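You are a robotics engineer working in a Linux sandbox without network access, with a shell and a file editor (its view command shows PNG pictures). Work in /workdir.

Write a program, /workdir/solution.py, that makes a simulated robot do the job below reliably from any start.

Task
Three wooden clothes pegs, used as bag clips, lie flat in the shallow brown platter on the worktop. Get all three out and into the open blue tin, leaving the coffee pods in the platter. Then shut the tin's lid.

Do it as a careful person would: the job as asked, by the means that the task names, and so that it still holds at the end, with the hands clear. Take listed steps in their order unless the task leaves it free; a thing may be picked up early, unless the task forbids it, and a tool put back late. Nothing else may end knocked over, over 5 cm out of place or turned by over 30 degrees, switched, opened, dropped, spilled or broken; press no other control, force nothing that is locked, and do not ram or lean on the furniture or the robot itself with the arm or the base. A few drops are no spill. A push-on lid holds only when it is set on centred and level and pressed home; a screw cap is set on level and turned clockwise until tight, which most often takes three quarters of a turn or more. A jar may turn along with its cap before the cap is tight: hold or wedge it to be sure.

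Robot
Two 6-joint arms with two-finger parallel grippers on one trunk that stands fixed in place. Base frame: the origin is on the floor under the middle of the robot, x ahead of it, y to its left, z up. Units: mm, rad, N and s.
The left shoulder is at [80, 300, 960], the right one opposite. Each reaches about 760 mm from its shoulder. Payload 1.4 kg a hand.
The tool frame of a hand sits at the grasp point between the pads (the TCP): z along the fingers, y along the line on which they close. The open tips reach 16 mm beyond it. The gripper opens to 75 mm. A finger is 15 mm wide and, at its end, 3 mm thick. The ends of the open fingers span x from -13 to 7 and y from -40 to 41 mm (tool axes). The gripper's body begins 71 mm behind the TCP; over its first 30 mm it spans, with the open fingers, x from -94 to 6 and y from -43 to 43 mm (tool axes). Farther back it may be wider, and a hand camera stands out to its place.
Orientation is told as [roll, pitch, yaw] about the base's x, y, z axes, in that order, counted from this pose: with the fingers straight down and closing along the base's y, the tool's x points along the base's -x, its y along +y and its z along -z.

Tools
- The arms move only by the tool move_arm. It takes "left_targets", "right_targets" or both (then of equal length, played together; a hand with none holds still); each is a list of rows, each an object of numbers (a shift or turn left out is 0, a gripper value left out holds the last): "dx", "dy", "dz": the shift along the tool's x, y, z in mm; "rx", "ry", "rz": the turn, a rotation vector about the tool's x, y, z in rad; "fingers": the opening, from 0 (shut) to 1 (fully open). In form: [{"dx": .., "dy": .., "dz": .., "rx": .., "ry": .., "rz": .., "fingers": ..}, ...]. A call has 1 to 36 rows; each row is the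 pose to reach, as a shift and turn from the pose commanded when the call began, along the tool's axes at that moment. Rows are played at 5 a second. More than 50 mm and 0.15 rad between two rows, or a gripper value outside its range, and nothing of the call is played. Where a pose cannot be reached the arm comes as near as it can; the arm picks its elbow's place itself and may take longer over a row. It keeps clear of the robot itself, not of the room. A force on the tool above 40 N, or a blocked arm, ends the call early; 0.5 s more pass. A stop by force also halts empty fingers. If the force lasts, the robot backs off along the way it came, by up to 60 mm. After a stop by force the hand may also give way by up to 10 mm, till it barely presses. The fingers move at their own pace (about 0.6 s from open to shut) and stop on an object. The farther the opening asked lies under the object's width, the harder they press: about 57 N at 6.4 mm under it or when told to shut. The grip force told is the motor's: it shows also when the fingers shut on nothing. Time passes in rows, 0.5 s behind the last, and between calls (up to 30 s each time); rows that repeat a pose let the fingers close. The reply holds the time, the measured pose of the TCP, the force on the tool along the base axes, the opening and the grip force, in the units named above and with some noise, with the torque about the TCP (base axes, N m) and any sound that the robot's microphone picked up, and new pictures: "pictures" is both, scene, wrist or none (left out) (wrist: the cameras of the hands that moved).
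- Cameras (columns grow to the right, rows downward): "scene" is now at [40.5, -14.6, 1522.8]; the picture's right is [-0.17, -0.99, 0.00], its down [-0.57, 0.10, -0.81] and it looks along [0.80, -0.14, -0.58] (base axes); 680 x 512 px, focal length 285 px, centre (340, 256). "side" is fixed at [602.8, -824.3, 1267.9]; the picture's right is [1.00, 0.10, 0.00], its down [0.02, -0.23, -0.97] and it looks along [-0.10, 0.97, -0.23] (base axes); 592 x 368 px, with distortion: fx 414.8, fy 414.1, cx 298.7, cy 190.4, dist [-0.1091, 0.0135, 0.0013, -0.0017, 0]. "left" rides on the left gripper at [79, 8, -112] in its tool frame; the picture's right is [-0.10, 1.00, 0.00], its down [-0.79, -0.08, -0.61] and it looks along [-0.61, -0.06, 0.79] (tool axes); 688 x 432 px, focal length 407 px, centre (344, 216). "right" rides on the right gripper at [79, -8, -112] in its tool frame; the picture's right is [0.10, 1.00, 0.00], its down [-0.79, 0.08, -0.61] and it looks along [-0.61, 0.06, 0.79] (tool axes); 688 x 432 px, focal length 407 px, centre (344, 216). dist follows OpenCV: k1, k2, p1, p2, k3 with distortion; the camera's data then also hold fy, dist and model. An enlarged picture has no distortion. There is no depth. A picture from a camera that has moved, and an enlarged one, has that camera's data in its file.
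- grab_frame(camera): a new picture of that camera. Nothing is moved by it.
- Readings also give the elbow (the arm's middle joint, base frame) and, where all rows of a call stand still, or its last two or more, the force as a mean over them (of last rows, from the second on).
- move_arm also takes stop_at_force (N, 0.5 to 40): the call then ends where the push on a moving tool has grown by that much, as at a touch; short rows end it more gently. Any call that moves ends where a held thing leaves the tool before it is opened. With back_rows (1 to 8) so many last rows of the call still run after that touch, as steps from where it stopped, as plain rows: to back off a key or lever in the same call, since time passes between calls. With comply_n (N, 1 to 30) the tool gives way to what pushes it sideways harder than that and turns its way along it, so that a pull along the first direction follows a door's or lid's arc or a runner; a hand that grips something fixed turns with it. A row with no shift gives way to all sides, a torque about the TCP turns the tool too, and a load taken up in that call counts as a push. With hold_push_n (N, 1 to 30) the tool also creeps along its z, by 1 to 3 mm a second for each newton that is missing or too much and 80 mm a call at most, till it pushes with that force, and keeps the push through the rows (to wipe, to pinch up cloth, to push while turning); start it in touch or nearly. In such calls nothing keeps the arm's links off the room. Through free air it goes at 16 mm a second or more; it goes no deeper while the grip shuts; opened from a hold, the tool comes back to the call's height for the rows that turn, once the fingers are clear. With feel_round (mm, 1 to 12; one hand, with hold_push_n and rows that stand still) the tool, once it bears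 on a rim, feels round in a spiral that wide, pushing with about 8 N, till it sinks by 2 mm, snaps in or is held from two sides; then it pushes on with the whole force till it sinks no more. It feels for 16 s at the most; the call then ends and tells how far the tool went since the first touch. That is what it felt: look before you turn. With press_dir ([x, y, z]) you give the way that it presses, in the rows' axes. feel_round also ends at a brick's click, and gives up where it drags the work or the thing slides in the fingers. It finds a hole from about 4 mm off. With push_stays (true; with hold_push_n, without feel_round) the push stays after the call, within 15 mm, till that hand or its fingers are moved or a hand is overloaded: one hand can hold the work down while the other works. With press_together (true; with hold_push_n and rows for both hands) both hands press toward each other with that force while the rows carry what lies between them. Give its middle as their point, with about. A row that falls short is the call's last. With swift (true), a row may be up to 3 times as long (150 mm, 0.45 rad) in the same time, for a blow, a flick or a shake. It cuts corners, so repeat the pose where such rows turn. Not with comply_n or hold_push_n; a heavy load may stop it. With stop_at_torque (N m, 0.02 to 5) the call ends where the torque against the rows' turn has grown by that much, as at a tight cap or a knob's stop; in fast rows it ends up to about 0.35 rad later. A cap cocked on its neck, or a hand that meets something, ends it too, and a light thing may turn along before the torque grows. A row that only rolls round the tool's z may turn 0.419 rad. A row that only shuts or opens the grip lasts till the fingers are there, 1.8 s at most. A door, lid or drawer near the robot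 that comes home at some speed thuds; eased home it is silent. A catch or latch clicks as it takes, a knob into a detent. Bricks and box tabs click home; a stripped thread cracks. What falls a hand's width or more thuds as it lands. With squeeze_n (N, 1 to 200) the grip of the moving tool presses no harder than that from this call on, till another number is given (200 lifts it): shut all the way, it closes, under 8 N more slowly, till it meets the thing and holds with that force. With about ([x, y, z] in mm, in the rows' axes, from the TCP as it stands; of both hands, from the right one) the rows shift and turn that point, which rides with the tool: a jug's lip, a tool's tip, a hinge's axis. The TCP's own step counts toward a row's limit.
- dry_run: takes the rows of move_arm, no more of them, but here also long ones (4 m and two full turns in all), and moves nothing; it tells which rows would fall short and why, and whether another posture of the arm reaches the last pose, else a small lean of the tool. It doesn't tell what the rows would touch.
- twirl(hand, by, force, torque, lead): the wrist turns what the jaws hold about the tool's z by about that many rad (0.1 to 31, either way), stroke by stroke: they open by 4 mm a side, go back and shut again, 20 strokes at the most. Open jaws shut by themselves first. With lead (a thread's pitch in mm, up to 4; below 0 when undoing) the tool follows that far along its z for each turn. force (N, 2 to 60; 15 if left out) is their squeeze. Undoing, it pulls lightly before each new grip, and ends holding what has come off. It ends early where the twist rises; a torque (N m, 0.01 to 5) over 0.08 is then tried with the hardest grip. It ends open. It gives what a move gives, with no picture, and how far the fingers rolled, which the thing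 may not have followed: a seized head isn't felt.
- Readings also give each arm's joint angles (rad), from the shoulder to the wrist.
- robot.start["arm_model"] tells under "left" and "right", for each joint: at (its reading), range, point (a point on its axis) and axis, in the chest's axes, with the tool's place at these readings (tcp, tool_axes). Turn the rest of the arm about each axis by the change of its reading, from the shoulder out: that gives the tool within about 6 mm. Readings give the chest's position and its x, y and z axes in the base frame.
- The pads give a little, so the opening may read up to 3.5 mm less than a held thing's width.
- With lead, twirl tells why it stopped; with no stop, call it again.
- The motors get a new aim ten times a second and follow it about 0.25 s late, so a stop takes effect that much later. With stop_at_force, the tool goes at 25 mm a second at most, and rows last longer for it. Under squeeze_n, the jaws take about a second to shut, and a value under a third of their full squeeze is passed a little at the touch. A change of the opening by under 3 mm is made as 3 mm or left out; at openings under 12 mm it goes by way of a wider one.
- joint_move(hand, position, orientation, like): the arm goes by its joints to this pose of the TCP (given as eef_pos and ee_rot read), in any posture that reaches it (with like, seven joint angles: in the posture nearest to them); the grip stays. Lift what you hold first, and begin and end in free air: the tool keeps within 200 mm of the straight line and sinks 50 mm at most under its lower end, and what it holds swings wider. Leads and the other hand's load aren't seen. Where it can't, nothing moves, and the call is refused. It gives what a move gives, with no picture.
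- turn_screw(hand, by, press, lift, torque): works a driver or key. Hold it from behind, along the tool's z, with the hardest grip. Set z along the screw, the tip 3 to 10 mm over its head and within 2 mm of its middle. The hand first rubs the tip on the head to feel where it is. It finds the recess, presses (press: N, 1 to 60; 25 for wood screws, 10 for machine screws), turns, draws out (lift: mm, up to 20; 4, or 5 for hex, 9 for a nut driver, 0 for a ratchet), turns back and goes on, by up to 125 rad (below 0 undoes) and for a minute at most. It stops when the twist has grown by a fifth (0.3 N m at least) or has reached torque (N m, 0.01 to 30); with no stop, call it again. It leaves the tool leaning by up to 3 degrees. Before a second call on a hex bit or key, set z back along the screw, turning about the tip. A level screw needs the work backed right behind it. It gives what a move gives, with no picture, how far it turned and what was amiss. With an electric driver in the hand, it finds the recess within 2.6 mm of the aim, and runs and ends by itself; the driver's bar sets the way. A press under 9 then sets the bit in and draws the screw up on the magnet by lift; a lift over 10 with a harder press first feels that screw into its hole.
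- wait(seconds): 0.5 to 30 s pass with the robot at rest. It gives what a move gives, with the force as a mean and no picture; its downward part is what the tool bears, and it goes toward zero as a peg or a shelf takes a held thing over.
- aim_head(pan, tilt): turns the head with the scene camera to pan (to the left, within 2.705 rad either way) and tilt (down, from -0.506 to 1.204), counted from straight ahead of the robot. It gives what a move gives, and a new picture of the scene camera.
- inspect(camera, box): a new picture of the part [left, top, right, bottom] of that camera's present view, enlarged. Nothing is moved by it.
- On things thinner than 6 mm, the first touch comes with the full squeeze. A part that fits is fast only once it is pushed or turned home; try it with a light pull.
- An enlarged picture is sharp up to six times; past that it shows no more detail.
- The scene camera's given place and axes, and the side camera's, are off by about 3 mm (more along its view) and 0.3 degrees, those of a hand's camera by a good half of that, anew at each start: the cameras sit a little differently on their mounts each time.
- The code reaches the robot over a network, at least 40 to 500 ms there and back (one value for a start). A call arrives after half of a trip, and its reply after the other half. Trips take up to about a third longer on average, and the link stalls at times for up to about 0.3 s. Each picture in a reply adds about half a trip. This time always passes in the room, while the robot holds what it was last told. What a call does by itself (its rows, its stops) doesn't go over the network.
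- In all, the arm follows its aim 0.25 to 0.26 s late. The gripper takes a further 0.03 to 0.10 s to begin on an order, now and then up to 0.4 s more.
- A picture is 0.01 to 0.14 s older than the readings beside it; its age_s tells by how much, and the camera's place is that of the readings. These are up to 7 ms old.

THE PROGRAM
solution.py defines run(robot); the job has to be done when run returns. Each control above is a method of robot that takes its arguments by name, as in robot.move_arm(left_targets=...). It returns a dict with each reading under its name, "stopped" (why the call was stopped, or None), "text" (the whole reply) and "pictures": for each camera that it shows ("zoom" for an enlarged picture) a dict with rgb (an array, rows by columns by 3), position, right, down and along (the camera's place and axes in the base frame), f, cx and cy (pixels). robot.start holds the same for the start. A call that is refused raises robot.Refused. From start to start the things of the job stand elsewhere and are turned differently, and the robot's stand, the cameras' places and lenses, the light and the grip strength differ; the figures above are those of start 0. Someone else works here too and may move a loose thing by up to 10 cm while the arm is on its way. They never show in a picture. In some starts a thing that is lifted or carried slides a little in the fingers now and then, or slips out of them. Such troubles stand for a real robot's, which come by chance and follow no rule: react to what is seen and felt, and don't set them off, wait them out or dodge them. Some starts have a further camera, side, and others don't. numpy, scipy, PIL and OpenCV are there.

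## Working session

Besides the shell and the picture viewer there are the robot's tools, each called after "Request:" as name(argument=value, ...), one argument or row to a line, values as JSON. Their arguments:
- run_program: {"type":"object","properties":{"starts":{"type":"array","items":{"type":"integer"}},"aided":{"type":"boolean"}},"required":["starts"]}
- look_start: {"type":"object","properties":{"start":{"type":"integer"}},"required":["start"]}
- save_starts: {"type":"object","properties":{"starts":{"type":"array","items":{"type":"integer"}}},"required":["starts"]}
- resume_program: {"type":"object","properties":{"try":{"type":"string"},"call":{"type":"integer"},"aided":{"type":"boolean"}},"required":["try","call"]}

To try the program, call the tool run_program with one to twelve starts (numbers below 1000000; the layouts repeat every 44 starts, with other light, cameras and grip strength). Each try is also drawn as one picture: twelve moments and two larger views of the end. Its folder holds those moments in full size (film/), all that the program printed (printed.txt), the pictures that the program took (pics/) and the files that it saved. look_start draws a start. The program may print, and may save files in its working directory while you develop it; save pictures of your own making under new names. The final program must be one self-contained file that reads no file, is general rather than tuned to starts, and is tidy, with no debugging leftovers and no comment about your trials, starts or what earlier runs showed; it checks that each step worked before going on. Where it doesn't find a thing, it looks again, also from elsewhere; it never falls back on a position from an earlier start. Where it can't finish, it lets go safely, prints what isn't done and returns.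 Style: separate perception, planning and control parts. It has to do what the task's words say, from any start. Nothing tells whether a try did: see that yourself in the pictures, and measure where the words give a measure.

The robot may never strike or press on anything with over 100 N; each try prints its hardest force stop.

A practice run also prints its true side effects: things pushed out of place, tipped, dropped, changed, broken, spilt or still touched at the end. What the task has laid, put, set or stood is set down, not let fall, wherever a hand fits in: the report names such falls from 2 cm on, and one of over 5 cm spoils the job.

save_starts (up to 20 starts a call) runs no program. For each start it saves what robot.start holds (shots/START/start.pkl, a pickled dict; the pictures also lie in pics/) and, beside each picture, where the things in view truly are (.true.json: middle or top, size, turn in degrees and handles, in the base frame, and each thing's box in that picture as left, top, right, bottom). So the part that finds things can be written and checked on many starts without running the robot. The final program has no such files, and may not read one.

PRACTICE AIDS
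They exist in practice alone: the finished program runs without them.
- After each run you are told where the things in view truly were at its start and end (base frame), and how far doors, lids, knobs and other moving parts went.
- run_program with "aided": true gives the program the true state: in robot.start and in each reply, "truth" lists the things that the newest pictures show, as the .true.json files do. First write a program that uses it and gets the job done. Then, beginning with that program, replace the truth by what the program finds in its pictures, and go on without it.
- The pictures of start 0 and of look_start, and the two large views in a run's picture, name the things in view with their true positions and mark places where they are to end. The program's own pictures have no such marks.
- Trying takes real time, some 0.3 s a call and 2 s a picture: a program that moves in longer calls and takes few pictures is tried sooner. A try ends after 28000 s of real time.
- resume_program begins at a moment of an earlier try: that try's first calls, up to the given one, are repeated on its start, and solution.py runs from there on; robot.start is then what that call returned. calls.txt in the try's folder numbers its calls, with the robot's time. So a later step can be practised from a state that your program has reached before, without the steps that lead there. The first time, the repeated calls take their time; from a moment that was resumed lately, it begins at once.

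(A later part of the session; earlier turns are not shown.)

Request:
run_program(
  starts=[220,221,222,223,224,225,226,277,286,291,303,404],
)

```text
start 220: the program ran to its end; ended at 365 s after 294 calls; force stops 0; side effects: none; picture: runs/062_start220/film.png
truly, at the start (base frame, mm): clothes peg middle [705.0, -105.0, 891.0], turned 0.0 degrees; soda tin middle [545.0, -63.0, 937.0], turned -90.0 degrees; clothes peg middle [702.0, -145.0, 891.0], turned 0.0 degrees; clothes peg middle [734.0, -198.0, 891.0], turned 8.0 degrees; soda tin lid middle [606.0, -63.0, 1040.0], turned to 105.0 degrees (shut 0.0, open 105.0); coffee maker switch middle [746.0, 260.0, 898.0], turned to -10.0 degrees (shut -10.0, open 10.0); cutlery drawer middle [700.0, -138.0, 728.0], slid to 0.0 (shut 0.0, open 368.0); platter middle [760.0, -130.0, 899.0], turned 0.0 degrees; baking cupboard door middle [525.0, 212.0, 494.0], turned to 0.0 degrees (shut 0.0, open 105.0); coffee pod middle [771.0, -100.0, 897.0], turned 0.0 degrees; coffee pod middle [800.0, -150.0, 897.0], turned 0.0 degrees; coffee pad middle [800.0, 450.0, 899.0], turned 0.0 degrees; coffee jug middle [801.0, 312.0, 1010.0], turned 150.0 degrees; sink left door middle [525.0, -478.0, 494.0], turned to 0.0 degrees (shut 0.0, open 105.0)
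truly, at the end (base frame, mm): clothes peg middle [563.0, -72.0, 901.0], turned 109.0 degrees; soda tin middle [542.0, -64.0, 937.0], turned -92.0 degrees; clothes peg middle [561.0, -73.0, 889.0], turned 73.0 degrees; clothes peg middle [546.0, -63.0, 890.0], turned 67.0 degrees; soda tin lid middle [541.0, -64.0, 1000.0], turned to -0.0 degrees (shut 0.0, open 105.0)
truly, parts that move: soda tin lid turns from 0 (shut) to 105 (open) degrees: 105 at the start, -0 to 105 on the way, -0 at the end; coffee maker switch turns from -10 (shut) to 10 (open) degrees: -10 at the start, -10 to -10 on the way, -10 at the end; cutlery drawer slides from 0 (shut) to 368 (open) mm: 0 at the start, 0 to 0 on the way, 0 at the end; baking cupboard door turns from 0 (shut) to 105 (open) degrees: 0 at the start, 0 to 0 on the way, 0 at the end; sink left door turns from 0 (shut) to 105 (open) degrees: 0 at the start, 0 to 0 on the way, 0 at the end; pod machine lid turns from 0 (shut) to 100 (open) degrees: -0 at the start, -0 to -0 on the way, -0 at the end; kettle lid turns from 0 (shut) to 82 (open) degrees: -0 at the start, -0 to -0 on the way, -0 at the end
The pegs are in the tin and its lid is shut.

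start 221: the program ran to its end; ended at 516 s after 474 calls; force stops 0; side effects: none; picture: runs/062_start221/film.png
truly, at the start (base frame, mm): clothes peg middle [605.0, -5.0, 891.0], turned 0.0 degrees; soda tin middle [437.0, 30.0, 937.0], turned -142.0 degrees; clothes peg middle [602.0, -45.0, 891.0], turned 0.0 degrees; clothes peg middle [634.0, -98.0, 891.0], turned 8.0 degrees; soda tin lid middle [475.0, -18.0, 1040.0], turned to 105.0 degrees (shut 0.0, open 105.0); coffee maker switch middle [646.0, 360.0, 898.0], turned to -10.0 degrees (shut -10.0, open 10.0); baking cupboard door middle [425.0, 312.0, 494.0], turned to 0.0 degrees (shut 0.0, open 105.0); sink left door middle [425.0, -378.0, 494.0], turned to 0.0 degrees (shut 0.0, open 105.0); cutlery drawer middle [600.0, -38.0, 728.0], slid to 0.0 (shut 0.0, open 368.0); coffee jug middle [701.0, 412.0, 1010.0], turned 150.0 degrees; platter middle [660.0, -30.0, 899.0], turned 0.0 degrees
truly, at the end (base frame, mm): clothes peg middle [445.0, 43.0, 899.0], turned 39.0 degrees; soda tin middle [443.0, 37.0, 937.0], turned -141.0 degrees; clothes peg middle [464.0, 22.0, 890.0], turned 49.0 degrees; clothes peg middle [442.0, 39.0, 889.0], turned 43.0 degrees; soda tin lid middle [443.0, 38.0, 1000.0], turned to -0.0 degrees (shut 0.0, open 105.0); coffee maker switch middle [646.0, 360.0, 898.0], turned to -10.0 degrees (shut -10.0, open 10.0)
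truly, parts that move: soda tin lid turns from 0 (shut) to 105 (open) degrees: 105 at the start, -0 to 105 on the way, -0 at the end; coffee maker switch turns from -10 (shut) to 10 (open) degrees: -10 at the start, -10 to -10 on the way, -10 at the end; baking cupboard door turns from 0 (shut) to 105 (open) degrees: 0 at the start, 0 to 0 on the way, 0 at the end; sink left door turns from 0 (shut) to 105 (open) degrees: 0 at the start, 0 to 0 on the way, 0 at the end; cutlery drawer slides from 0 (shut) to 368 (open) mm: 0 at the start, 0 to 0 on the way, 0 at the end; pod machine lid turns from 0 (shut) to 100 (open) degrees: -0 at the start, -0 to -0 on the way, -0 at the end; kettle lid turns from 0 (shut) to 82 (open) degrees: -0 at the start, -0 to -0 on the way, -0 at the end; pod coffee machine cup key slides from 0 (shut) to 3 (open) mm: -0 at the start, -0 to -0 on the way, -0 at the end
Setback: the fingers did not get the peg
Setback: the fingers did not get the peg
The pegs are in the tin and its lid is shut.

start 222: the program ran to its end; ended at 363 s after 406 calls; force stops 0; side effects: none; picture: runs/062_start222/film.png
truly, at the start (base frame, mm): clothes peg middle [555.0, 45.0, 891.0], turned 0.0 degrees; soda tin middle [385.0, 235.0, 937.0], turned 36.0 degrees; clothes peg middle [552.0, 5.0, 891.0], turned 0.0 degrees; clothes peg middle [584.0, -48.0, 891.0], turned 8.0 degrees; soda tin lid middle [351.0, 283.0, 1040.0], turned to 102.9 degrees (shut 0.0, open 105.0); coffee maker switch middle [596.0, 410.0, 898.0], turned to -10.0 degrees (shut -10.0, open 10.0); coffee jug middle [651.0, 462.0, 1010.0], turned 150.0 degrees; sink left door middle [375.0, -328.0, 494.0], turned to 0.0 degrees (shut 0.0, open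 105.0); baking cupboard door middle [375.0, 362.0, 494.0], turned to 0.0 degrees (shut 0.0, open 105.0); wooden board middle [710.0, -215.0, 887.0], turned -3.0 degrees; coffee pad middle [650.0, 600.0, 899.0], turned 0.0 degrees; cutlery drawer middle [550.0, 12.0, 728.0], slid to 0.0 (shut 0.0, open 368.0); platter middle [610.0, 20.0, 899.0], turned 0.0 degrees
truly, at the end (base frame, mm): clothes peg middle [387.0, 241.0, 890.0], turned 32.0 degrees; soda tin middle [386.0, 234.0, 937.0], turned 36.0 degrees; clothes peg middle [393.0, 211.0, 890.0], turned 29.0 degrees; clothes peg middle [368.0, 245.0, 889.0], turned 38.0 degrees; soda tin lid middle [387.0, 233.0, 1000.0], turned to -0.0 degrees (shut 0.0, open 105.0); coffee maker switch middle [596.0, 410.0, 898.0], turned to -10.0 degrees (shut -10.0, open 10.0); coffee jug middle [651.0, 462.0, 1010.0], turned 150.0 degrees
truly, parts that move: soda tin lid turns from 0 (shut) to 105 (open) degrees: 102.9 at the start, -0 to 102.9 on the way, -0 at the end; coffee maker switch turns from -10 (shut) to 10 (open) degrees: -10 at the start, -10 to -10 on the way, -10 at the end; sink left door turns from 0 (shut) to 105 (open) degrees: 0 at the start, 0 to 0 on the way, 0 at the end; baking cupboard door turns from 0 (shut) to 105 (open) degrees: 0 at the start, 0 to 0 on the way, 0 at the end; cutlery drawer slides from 0 (shut) to 368 (open) mm: 0 at the start, 0 to 0 on the way, 0 at the end; pod machine lid turns from 0 (shut) to 100 (open) degrees: -0 at the start, -0 to -0 on the way, -0 at the end; kettle lid turns from 0 (shut) to 82 (open) degrees: -0 at the start, -0 to -0 on the way, -0 at the end; pod coffee machine cup key slides from 0 (shut) to 3 (open) mm: -0 at the start, -0 to -0 on the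 way, -0 at the end
Setback: the fingers did not get the peg
The pegs are in the tin and its lid is shut.

start 223: the program ran to its end; ended at 301 s after 306 calls; force stops 0; side effects: none; picture: runs/062_start223/film.png
truly, at the start (base frame, mm): clothes peg middle [605.0, -55.0, 891.0], turned 0.0 degrees; soda tin middle [467.0, 142.0, 937.0], turned -48.0 degrees; clothes peg middle [602.0, -95.0, 891.0], turned 0.0 degrees; clothes peg middle [634.0, -148.0, 891.0], turned 8.0 degrees; soda tin lid middle [512.0, 182.0, 1040.0], turned to 105.0 degrees (shut 0.0, open 105.0); cutlery drawer middle [600.0, -88.0, 728.0], slid to 0.0 (shut 0.0, open 368.0); baking cupboard door middle [425.0, 262.0, 494.0], turned to 0.0 degrees (shut 0.0, open 105.0); platter middle [660.0, -80.0, 899.0], turned 0.0 degrees; sink left door middle [425.0, -428.0, 494.0], turned to 0.0 degrees (shut 0.0, open 105.0); coffee jug middle [701.0, 362.0, 1010.0], turned 150.0 degrees; coffee pod middle [700.0, -100.0, 897.0], turned 0.0 degrees; coffee pod middle [671.0, -50.0, 897.0], turned 0.0 degrees; coffee pad middle [700.0, 500.0, 899.0], turned 0.0 degrees
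truly, at the end (base frame, mm): clothes peg middle [462.0, 146.0, 889.0], turned -48.0 degrees; soda tin middle [467.0, 141.0, 937.0], turned -48.0 degrees; clothes peg middle [470.0, 136.0, 899.0], turned -49.0 degrees; clothes peg middle [483.0, 153.0, 889.0], turned -35.0 degrees; soda tin lid middle [466.0, 140.0, 1000.0], turned to -0.0 degrees (shut 0.0, open 105.0); coffee maker switch middle [646.0, 310.0, 898.0], turned to -10.0 degrees (shut -10.0, open 10.0)
truly, parts that move: soda tin lid turns from 0 (shut) to 105 (open) degrees: 105 at the start, -0 to 105 on the way, -0 at the end; cutlery drawer slides from 0 (shut) to 368 (open) mm: 0 at the start, 0 to 0 on the way, 0 at the end; baking cupboard door turns from 0 (shut) to 105 (open) degrees: 0 at the start, 0 to 0 on the way, 0 at the end; sink left door turns from 0 (shut) to 105 (open) degrees: 0 at the start, 0 to 0 on the way, 0 at the end; coffee maker switch turns from -10 (shut) to 10 (open) degrees: -10 at the start, -10 to -10 on the way, -10 at the end; pod machine lid turns from 0 (shut) to 100 (open) degrees: -0 at the start, -0 to -0 on the way, -0 at the end; pod coffee machine cup key slides from 0 (shut) to 3 (open) mm: -0 at the start, -0 to -0 on the way, -0 at the end; kettle lid turns from 0 (shut) to 82 (open) degrees: -0 at the start, -0 to -0 on the way, -0 at the end
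The pegs are in the tin and its lid is shut.

start 224: the program ran to its end; ended at 511 s after 397 calls; force stops 0; side effects: none; picture: runs/062_start224/film.png
truly, at the start (base frame, mm): clothes peg middle [605.0, -5.0, 891.0], turned 0.0 degrees; soda tin middle [425.0, 73.0, 937.0], turned -133.0 degrees; clothes peg middle [602.0, -45.0, 891.0], turned 0.0 degrees; clothes peg middle [634.0, -98.0, 891.0], turned 8.0 degrees; soda tin lid middle [470.0, 32.0, 1040.0], turned to 105.0 degrees (shut 0.0, open 105.0); coffee maker switch middle [646.0, 360.0, 898.0], turned to -10.0 degrees (shut -10.0, open 10.0); baking cupboard door middle [425.0, 312.0, 494.0], turned to 0.0 degrees (shut 0.0, open 105.0); sink left door middle [425.0, -378.0, 494.0], turned to 0.0 degrees (shut 0.0, open 105.0); cutlery drawer middle [600.0, -38.0, 728.0], slid to 0.0 (shut 0.0, open 368.0); coffee jug middle [701.0, 412.0, 1010.0], turned 150.0 degrees; platter middle [660.0, -30.0, 899.0], turned 0.0 degrees
truly, at the end (base frame, mm): clothes peg middle [395.0, 80.0, 889.0], turned 53.0 degrees; soda tin middle [419.0, 69.0, 937.0], turned -134.0 degrees; clothes peg middle [434.0, 51.0, 889.0], turned 43.0 degrees; clothes peg middle [424.0, 66.0, 889.0], turned 51.0 degrees; soda tin lid middle [418.0, 70.0, 1000.0], turned to -0.0 degrees (shut 0.0, open 105.0); coffee maker switch middle [646.0, 360.0, 898.0], turned to -10.0 degrees (shut -10.0, open 10.0)
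truly, parts that move: soda tin lid turns from 0 (shut) to 105 (open) degrees: 105 at the start, -0 to 105 on the way, -0 at the end; coffee maker switch turns from -10 (shut) to 10 (open) degrees: -10 at the start, -10 to -10 on the way, -10 at the end; baking cupboard door turns from 0 (shut) to 105 (open) degrees: 0 at the start, 0 to 0 on the way, 0 at the end; sink left door turns from 0 (shut) to 105 (open) degrees: 0 at the start, 0 to 0 on the way, 0 at the end; cutlery drawer slides from 0 (shut) to 368 (open) mm: 0 at the start, 0 to 0 on the way, 0 at the end; pod machine lid turns from 0 (shut) to 100 (open) degrees: -0 at the start, -0 to -0 on the way, -0 at the end; kettle lid turns from 0 (shut) to 82 (open) degrees: -0 at the start, -0 to -0 on the way, -0 at the end
Setback: the tin has been moved
The pegs are in the tin and its lid is shut.

start 225: the program ran to its end; ended at 483 s after 400 calls; force stops 0; side effects: none; picture: runs/062_start225/film.png
truly, at the start (base frame, mm): clothes peg middle [605.0, -105.0, 891.0], turned 0.0 degrees; soda tin middle [429.0, -113.0, 937.0], turned 140.0 degrees; clothes peg middle [602.0, -145.0, 891.0], turned 0.0 degrees; clothes peg middle [634.0, -198.0, 891.0], turned 8.0 degrees; soda tin lid middle [390.0, -160.0, 1040.0], turned to 105.0 degrees (shut 0.0, open 105.0); coffee maker switch middle [646.0, 260.0, 898.0], turned to -10.0 degrees (shut -10.0, open 10.0); cutlery drawer middle [600.0, -138.0, 728.0], slid to 0.0 (shut 0.0, open 368.0); platter middle [660.0, -130.0, 899.0], turned 0.0 degrees; baking cupboard door middle [425.0, 212.0, 494.0], turned to 0.0 degrees (shut 0.0, open 105.0); coffee pod middle [671.0, -100.0, 897.0], turned 0.0 degrees; coffee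 pad middle [700.0, 450.0, 899.0], turned 0.0 degrees; coffee jug middle [701.0, 312.0, 1010.0], turned 150.0 degrees; coffee pod middle [700.0, -150.0, 897.0], turned 0.0 degrees; sink left door middle [425.0, -478.0, 494.0], turned to 0.0 degrees (shut 0.0, open 105.0)
truly, at the end (base frame, mm): clothes peg middle [419.0, -140.0, 889.0], turned -33.0 degrees; soda tin middle [431.0, -115.0, 937.0], turned 140.0 degrees; clothes peg middle [455.0, -99.0, 890.0], turned -51.0 degrees; clothes peg middle [434.0, -114.0, 889.0], turned -39.0 degrees; soda tin lid middle [432.0, -113.0, 1000.0], turned to -0.0 degrees (shut 0.0, open 105.0)
truly, parts that move: soda tin lid turns from 0 (shut) to 105 (open) degrees: 105 at the start, -0 to 105 on the way, -0 at the end; coffee maker switch turns from -10 (shut) to 10 (open) degrees: -10 at the start, -10 to -10 on the way, -10 at the end; cutlery drawer slides from 0 (shut) to 368 (open) mm: 0 at the start, 0 to 0 on the way, 0 at the end; baking cupboard door turns from 0 (shut) to 105 (open) degrees: 0 at the start, 0 to 0 on the way, 0 at the end; sink left door turns from 0 (shut) to 105 (open) degrees: 0 at the start, 0 to 0 on the way, 0 at the end; pod machine lid turns from 0 (shut) to 100 (open) degrees: -0 at the start, -0 to -0 on the way, -0 at the end; kettle lid turns from 0 (shut) to 82 (open) degrees: -0 at the start, -0 to -0 on the way, -0 at the end
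The pegs are in the tin and its lid is shut.

start 226: the program ran to its end; ended at 423 s after 411 calls; force stops 0; side effects: none; picture: runs/062_start226/film.png
truly, at the start (base frame, mm): clothes peg middle [605.0, -5.0, 891.0], turned 0.0 degrees; soda tin middle [422.0, 102.0, 937.0], turned -171.0 degrees; clothes peg middle [602.0, -45.0, 891.0], turned 0.0 degrees; clothes peg middle [634.0, -98.0, 891.0], turned 8.0 degrees; soda tin lid middle [432.0, 42.0, 1040.0], turned to 105.0 degrees (shut 0.0, open 105.0); baking cupboard door middle [425.0, 312.0, 494.0], turned to 0.0 degrees (shut 0.0, open 105.0); sink left door middle [425.0, -378.0, 494.0], turned to 0.0 degrees (shut 0.0, open 105.0); cutlery drawer middle [600.0, -38.0, 728.0], slid to 0.0 (shut 0.0, open 368.0); coffee jug middle [701.0, 412.0, 1010.0], turned 150.0 degrees; platter middle [660.0, -30.0, 899.0], turned 0.0 degrees
truly, at the end (base frame, mm): clothes peg middle [422.0, 77.0, 890.0], turned 7.0 degrees; soda tin middle [422.0, 102.0, 937.0], turned -171.0 degrees; clothes peg middle [418.0, 102.0, 889.0], turned 11.0 degrees; clothes peg middle [423.0, 107.0, 899.0], turned 9.0 degrees; soda tin lid middle [422.0, 104.0, 1000.0], turned to -0.0 degrees (shut 0.0, open 105.0); coffee maker switch middle [646.0, 360.0, 898.0], turned to -10.0 degrees (shut -10.0, open 10.0)
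truly, parts that move: soda tin lid turns from 0 (shut) to 105 (open) degrees: 105 at the start, -0 to 105 on the way, -0 at the end; baking cupboard door turns from 0 (shut) to 105 (open) degrees: 0 at the start, 0 to 0 on the way, 0 at the end; sink left door turns from 0 (shut) to 105 (open) degrees: 0 at the start, 0 to 0 on the way, 0 at the end; cutlery drawer slides from 0 (shut) to 368 (open) mm: 0 at the start, 0 to 0 on the way, 0 at the end; coffee maker switch turns from -10 (shut) to 10 (open) degrees: -10 at the start, -10 to -10 on the way, -10 at the end; pod machine lid turns from 0 (shut) to 100 (open) degrees: -0 at the start, -0 to -0 on the way, -0 at the end; kettle lid turns from 0 (shut) to 82 (open) degrees: -0 at the start, -0 to -0 on the way, -0 at the end
The pegs are in the tin and its lid is shut.

start 277: the program ran to its end; ended at 379 s after 304 calls; force stops 0; side effects: none; picture: runs/062_start277/film.png
truly, at the start (base frame, mm): clothes peg middle [805.0, -105.0, 891.0], turned 0.0 degrees; soda tin middle [629.0, 82.0, 937.0], turned -133.0 degrees; clothes peg middle [802.0, -145.0, 891.0], turned 0.0 degrees; clothes peg middle [834.0, -198.0, 891.0], turned 8.0 degrees; soda tin lid middle [673.0, 40.0, 1040.0], turned to 105.0 degrees (shut 0.0, open 105.0); coffee maker switch middle [846.0, 260.0, 898.0], turned to -10.0 degrees (shut -10.0, open 10.0)
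truly, at the end (base frame, mm): clothes peg middle [661.0, 90.0, 926.0], turned 176.0 degrees; soda tin middle [631.0, 84.0, 937.0], turned -133.0 degrees; clothes peg middle [635.0, 93.0, 890.0], turned -79.0 degrees; clothes peg middle [621.0, 71.0, 889.0], turned 122.0 degrees; soda tin lid middle [630.0, 85.0, 1000.0], turned to -0.0 degrees (shut 0.0, open 105.0)
truly, parts that move: soda tin lid turns from 0 (shut) to 105 (open) degrees: 105 at the start, -0 to 105 on the way, -0 at the end; coffee maker switch turns from -10 (shut) to 10 (open) degrees: -10 at the start, -10 to -10 on the way, -10 at the end; cutlery drawer slides from 0 (shut) to 368 (open) mm: 0 at the start, 0 to 0 on the way, 0 at the end; pod machine lid turns from 0 (shut) to 100 (open) degrees: -0 at the start, -0 to -0 on the way, -0 at the end; pod coffee machine cup key slides from 0 (shut) to 3 (open) mm: -0 at the start, -0 to -0 on the way, -0 at the end
The pegs are in the tin and its lid is shut.

start 286: the program ran to its end; ended at 878 s after 612 calls; force stops 0; side effects: none; picture: runs/062_start286/film.png
truly, at the start (base frame, mm): clothes peg middle [755.0, 45.0, 891.0], turned 0.0 degrees; soda tin middle [575.0, 40.0, 937.0], turned 108.0 degrees; clothes peg middle [752.0, 5.0, 891.0], turned 0.0 degrees; clothes peg middle [784.0, -48.0, 891.0], turned 8.0 degrees; soda tin lid middle [517.0, 21.0, 1040.0], turned to 105.0 degrees (shut 0.0, open 105.0); sink left door middle [575.0, -328.0, 494.0], turned to 0.0 degrees (shut 0.0, open 105.0); baking cupboard door middle [575.0, 362.0, 494.0], turned to 0.0 degrees (shut 0.0, open 105.0)
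truly, at the end (base frame, mm): clothes peg middle [564.0, 42.0, 889.0], turned -68.0 degrees; soda tin middle [568.0, 40.0, 937.0], turned 102.0 degrees; clothes peg middle [598.0, 40.0, 889.0], turned -79.0 degrees; clothes peg middle [553.0, 31.0, 889.0], turned -68.0 degrees; soda tin lid middle [570.0, 41.0, 1000.0], turned to -0.0 degrees (shut 0.0, open 105.0)
truly, parts that move: soda tin lid turns from 0 (shut) to 105 (open) degrees: 105 at the start, -0 to 105 on the way, -0 at the end; sink left door turns from 0 (shut) to 105 (open) degrees: 0 at the start, 0 to 0 on the way, 0 at the end; baking cupboard door turns from 0 (shut) to 105 (open) degrees: 0 at the start, 0 to 0 on the way, 0 at the end; pod machine lid turns from 0 (shut) to 100 (open) degrees: -0 at the start, -0 to -0 on the way, -0 at the end; cutlery drawer slides from 0 (shut) to 368 (open) mm: 0 at the start, 0 to 0 on the way, 0 at the end; coffee maker switch turns from -10 (shut) to 10 (open) degrees: -10 at the start, -10 to -10 on the way, -10 at the end
The pegs are in the tin and its lid is shut.

start 291: the program ran to its end; ended at 507 s after 394 calls; force stops 0; side effects: none; picture: runs/062_start291/film.png
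truly, at the start (base frame, mm): clothes peg middle [707.0, -290.0, 891.0], turned -45.0 degrees; soda tin middle [587.0, -156.0, 937.0], turned -126.0 degrees; clothes peg middle [677.0, -316.0, 891.0], turned -45.0 degrees; clothes peg middle [662.0, -376.0, 891.0], turned -37.0 degrees; soda tin lid middle [636.0, -191.0, 1040.0], turned to 105.0 degrees (shut 0.0, open 105.0); cutlery drawer middle [681.0, -310.0, 728.0], slid to 0.0 (shut 0.0, open 368.0); sink left door middle [316.0, -426.0, 494.0], turned to 0.0 degrees (shut 0.0, open 105.0); platter middle [728.0, -346.0, 899.0], turned -45.0 degrees; wooden board middle [633.0, -583.0, 887.0], turned -48.0 degrees; coffee pod middle [742.0, -389.0, 897.0], turned -45.0 degrees
truly, at the end (base frame, mm): clothes peg middle [591.0, -152.0, 890.0], turned 57.0 degrees; soda tin middle [586.0, -152.0, 937.0], turned -127.0 degrees; clothes peg middle [573.0, -146.0, 890.0], turned 53.0 degrees; clothes peg middle [607.0, -165.0, 889.0], turned 60.0 degrees; soda tin lid middle [584.0, -151.0, 1000.0], turned to -0.0 degrees (shut 0.0, open 105.0)
truly, parts that move: soda tin lid turns from 0 (shut) to 105 (open) degrees: 105 at the start, -0 to 105 on the way, -0 at the end; cutlery drawer slides from 0 (shut) to 368 (open) mm: 0 at the start, 0 to 0 on the way, 0 at the end; sink left door turns from 0 (shut) to 105 (open) degrees: 0 at the start, 0 to 0 on the way, 0 at the end; pod machine lid turns from 0 (shut) to 100 (open) degrees: -0 at the start, -0 to -0 on the way, -0 at the end; kettle lid turns from 0 (shut) to 82 (open) degrees: -0 at the start, -0 to -0 on the way, -0 at the end; coffee maker switch turns from -10 (shut) to 10 (open) degrees: -10 at the start, -10 to -10 on the way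, -10 at the end
Setback: the fingers did not get the peg
The pegs are in the tin and its lid is shut.

start 303: the program ran to its end; ended at 464 s after 462 calls; force stops 0; side effects: none; picture: runs/062_start303/film.png
truly, at the start (base frame, mm): clothes peg middle [705.0, 195.0, 891.0], turned 0.0 degrees; soda tin middle [529.0, 152.0, 937.0], turned 66.0 degrees; clothes peg middle [702.0, 155.0, 891.0], turned 0.0 degrees; clothes peg middle [734.0, 102.0, 891.0], turned 8.0 degrees; soda tin lid middle [474.0, 177.0, 1040.0], turned to 105.0 degrees (shut 0.0, open 105.0); cutlery drawer middle [700.0, 162.0, 728.0], slid to 0.0 (shut 0.0, open 368.0); platter middle [760.0, 170.0, 899.0], turned 0.0 degrees; coffee pod middle [771.0, 200.0, 897.0], turned 0.0 degrees; sink left door middle [525.0, -178.0, 494.0], turned to 0.0 degrees (shut 0.0, open 105.0); coffee pod middle [800.0, 150.0, 897.0], turned 0.0 degrees; coffee pod middle [817.0, 200.0, 897.0], turned 0.0 degrees; coffee maker switch middle [746.0, 560.0, 898.0], turned to -10.0 degrees (shut -10.0, open 10.0)
truly, at the end (base frame, mm): clothes peg middle [540.0, 137.0, 890.0], turned 65.0 degrees; soda tin middle [525.0, 152.0, 937.0], turned 67.0 degrees; clothes peg middle [515.0, 153.0, 890.0], turned 67.0 degrees; clothes peg middle [517.0, 135.0, 901.0], turned -5.0 degrees; soda tin lid middle [526.0, 151.0, 1000.0], turned to -0.0 degrees (shut 0.0, open 105.0)
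truly, parts that move: soda tin lid turns from 0 (shut) to 105 (open) degrees: 105 at the start, -0 to 105 on the way, -0 at the end; cutlery drawer slides from 0 (shut) to 368 (open) mm: 0 at the start, 0 to 0 on the way, 0 at the end; sink left door turns from 0 (shut) to 105 (open) degrees: 0 at the start, 0 to 0 on the way, 0 at the end; coffee maker switch turns from -10 (shut) to 10 (open) degrees: -10 at the start, -10 to -10 on the way, -10 at the end; pod machine lid turns from 0 (shut) to 100 (open) degrees: -0 at the start, -0 to -0 on the way, -0 at the end; pod coffee machine cup key slides from 0 (shut) to 3 (open) mm: -0 at the start, -0 to -0 on the way, -0 at the end; kettle lid turns from 0 (shut) to 82 (open) degrees: -0 at the start, -0 to -0 on the way, -0 at the end
The pegs are in the tin and its lid is shut.

start 404: the program ran to its end; ended at 646 s after 524 calls; force stops 0; side effects: none; picture: runs/062_start404/film.png
truly, at the start (base frame, mm): clothes peg middle [755.0, 45.0, 891.0], turned 0.0 degrees; soda tin middle [591.0, 23.0, 937.0], turned 71.0 degrees; clothes peg middle [752.0, 5.0, 891.0], turned 0.0 degrees; clothes peg middle [784.0, -48.0, 891.0], turned 8.0 degrees; soda tin lid middle [534.0, 43.0, 1040.0], turned to 105.0 degrees (shut 0.0, open 105.0); sink left door middle [575.0, -328.0, 494.0], turned to 0.0 degrees (shut 0.0, open 105.0); baking cupboard door middle [575.0, 362.0, 494.0], turned to 0.0 degrees (shut 0.0, open 105.0)
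truly, at the end (base frame, mm): clothes peg middle [592.0, 20.0, 889.0], turned 68.0 degrees; soda tin middle [592.0, 25.0, 937.0], turned 73.0 degrees; clothes peg middle [606.0, 14.0, 889.0], turned 69.0 degrees; clothes peg middle [588.0, 34.0, 899.0], turned -53.0 degrees; soda tin lid middle [593.0, 25.0, 1000.0], turned to -0.0 degrees (shut 0.0, open 105.0)
truly, parts that move: soda tin lid turns from 0 (shut) to 105 (open) degrees: 105 at the start, -0 to 105 on the way, -0 at the end; sink left door turns from 0 (shut) to 105 (open) degrees: 0 at the start, 0 to 0 on the way, 0 at the end; baking cupboard door turns from 0 (shut) to 105 (open) degrees: 0 at the start, 0 to 0 on the way, 0 at the end; pod machine lid turns from 0 (shut) to 100 (open) degrees: -0 at the start, -0 to -0 on the way, -0 at the end; coffee maker switch turns from -10 (shut) to 10 (open) degrees: -10 at the start, -10 to -10 on the way, -10 at the end; cutlery drawer slides from 0 (shut) to 368 (open) mm: 0 at the start, 0 to 0 on the way, 0 at the end
The pegs are in the tin and its lid is shut.
```

```bash
cd /workdir && cmp solution.py runs/062_start404/solution.py && echo "solution.py is the tested file"; python3 - <<'E'
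import glob,cv2,numpy as np
ims=[]
for d in sorted(glob.glob('runs/062_*')):
    z=sorted(glob.glob(d+'/pics/*_zoom.png'))[-1]
    im=cv2.resize(cv2.imread(z),(390,294)); im=(255*(im/255.)**0.7).astype(np.uint8)
    cv2.putText(im,d[-3:],(5,22),0,0.7,(0,255,255),2); ims.append(im)
cv2.imwrite('pics/m.png',np.vstack([np.hstack(ims[i:i+4]) for i in range(0,12,4)]))
E
head -3 runs/062_start221/calls.txt | cut -c1-200; grep -il "left the tool\|blocked\|thud" runs/062_*/calls.txt; grep -ih "left the tool\|blocked\|thud" runs/062_*/calls.txt | cut -c1-200
```

```text
solution.py is the tested file
1 2.6 s move_arm
2 5.3 s move_arm
3 6.6 s aim_head
```

View /workdir/pics/m.png

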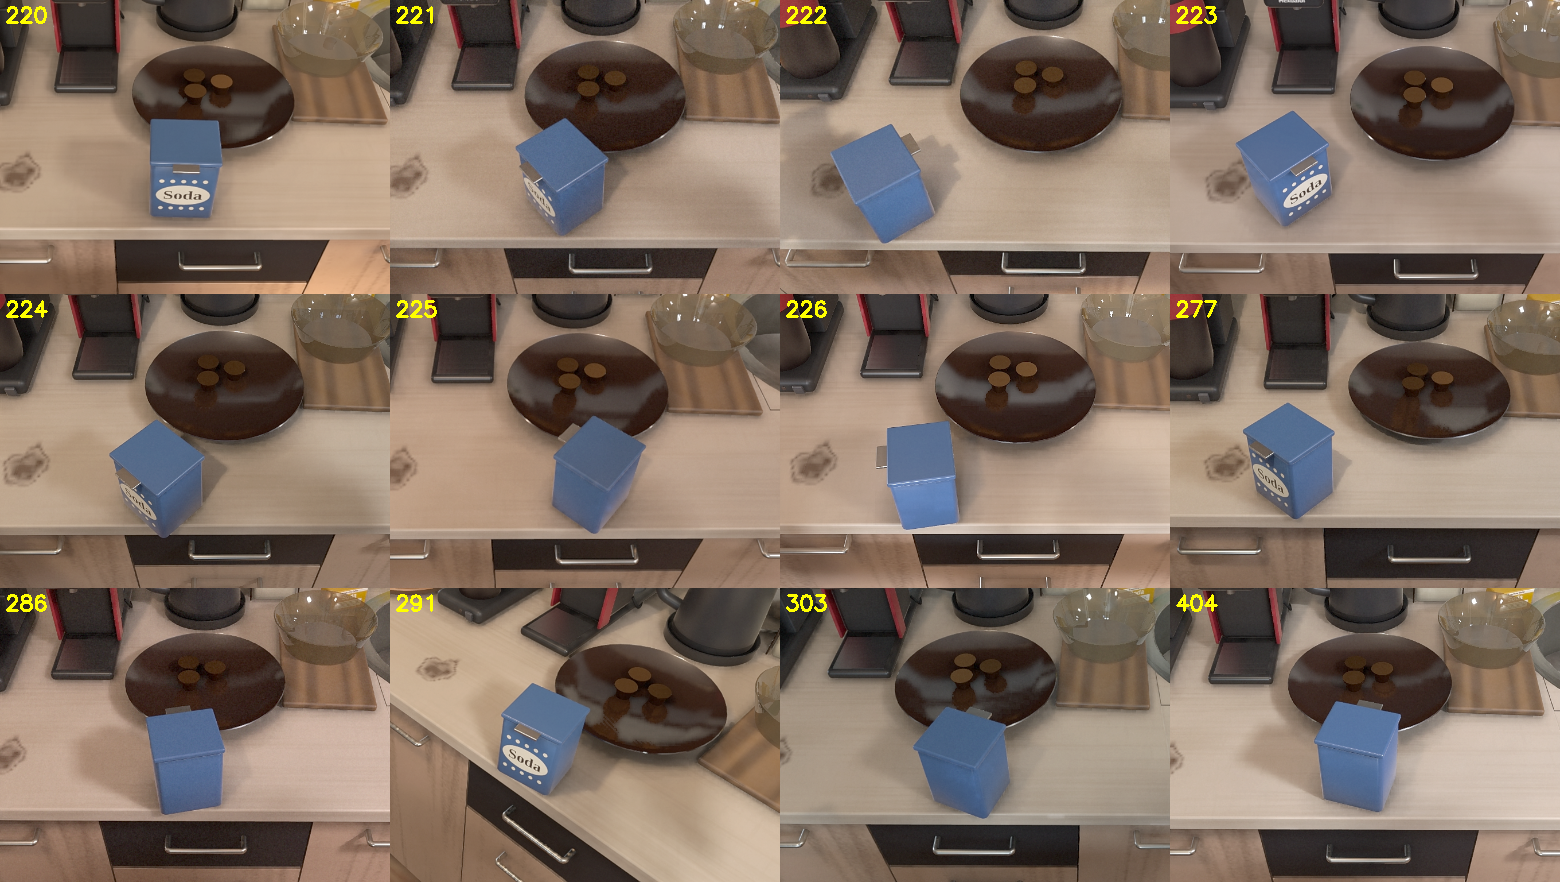

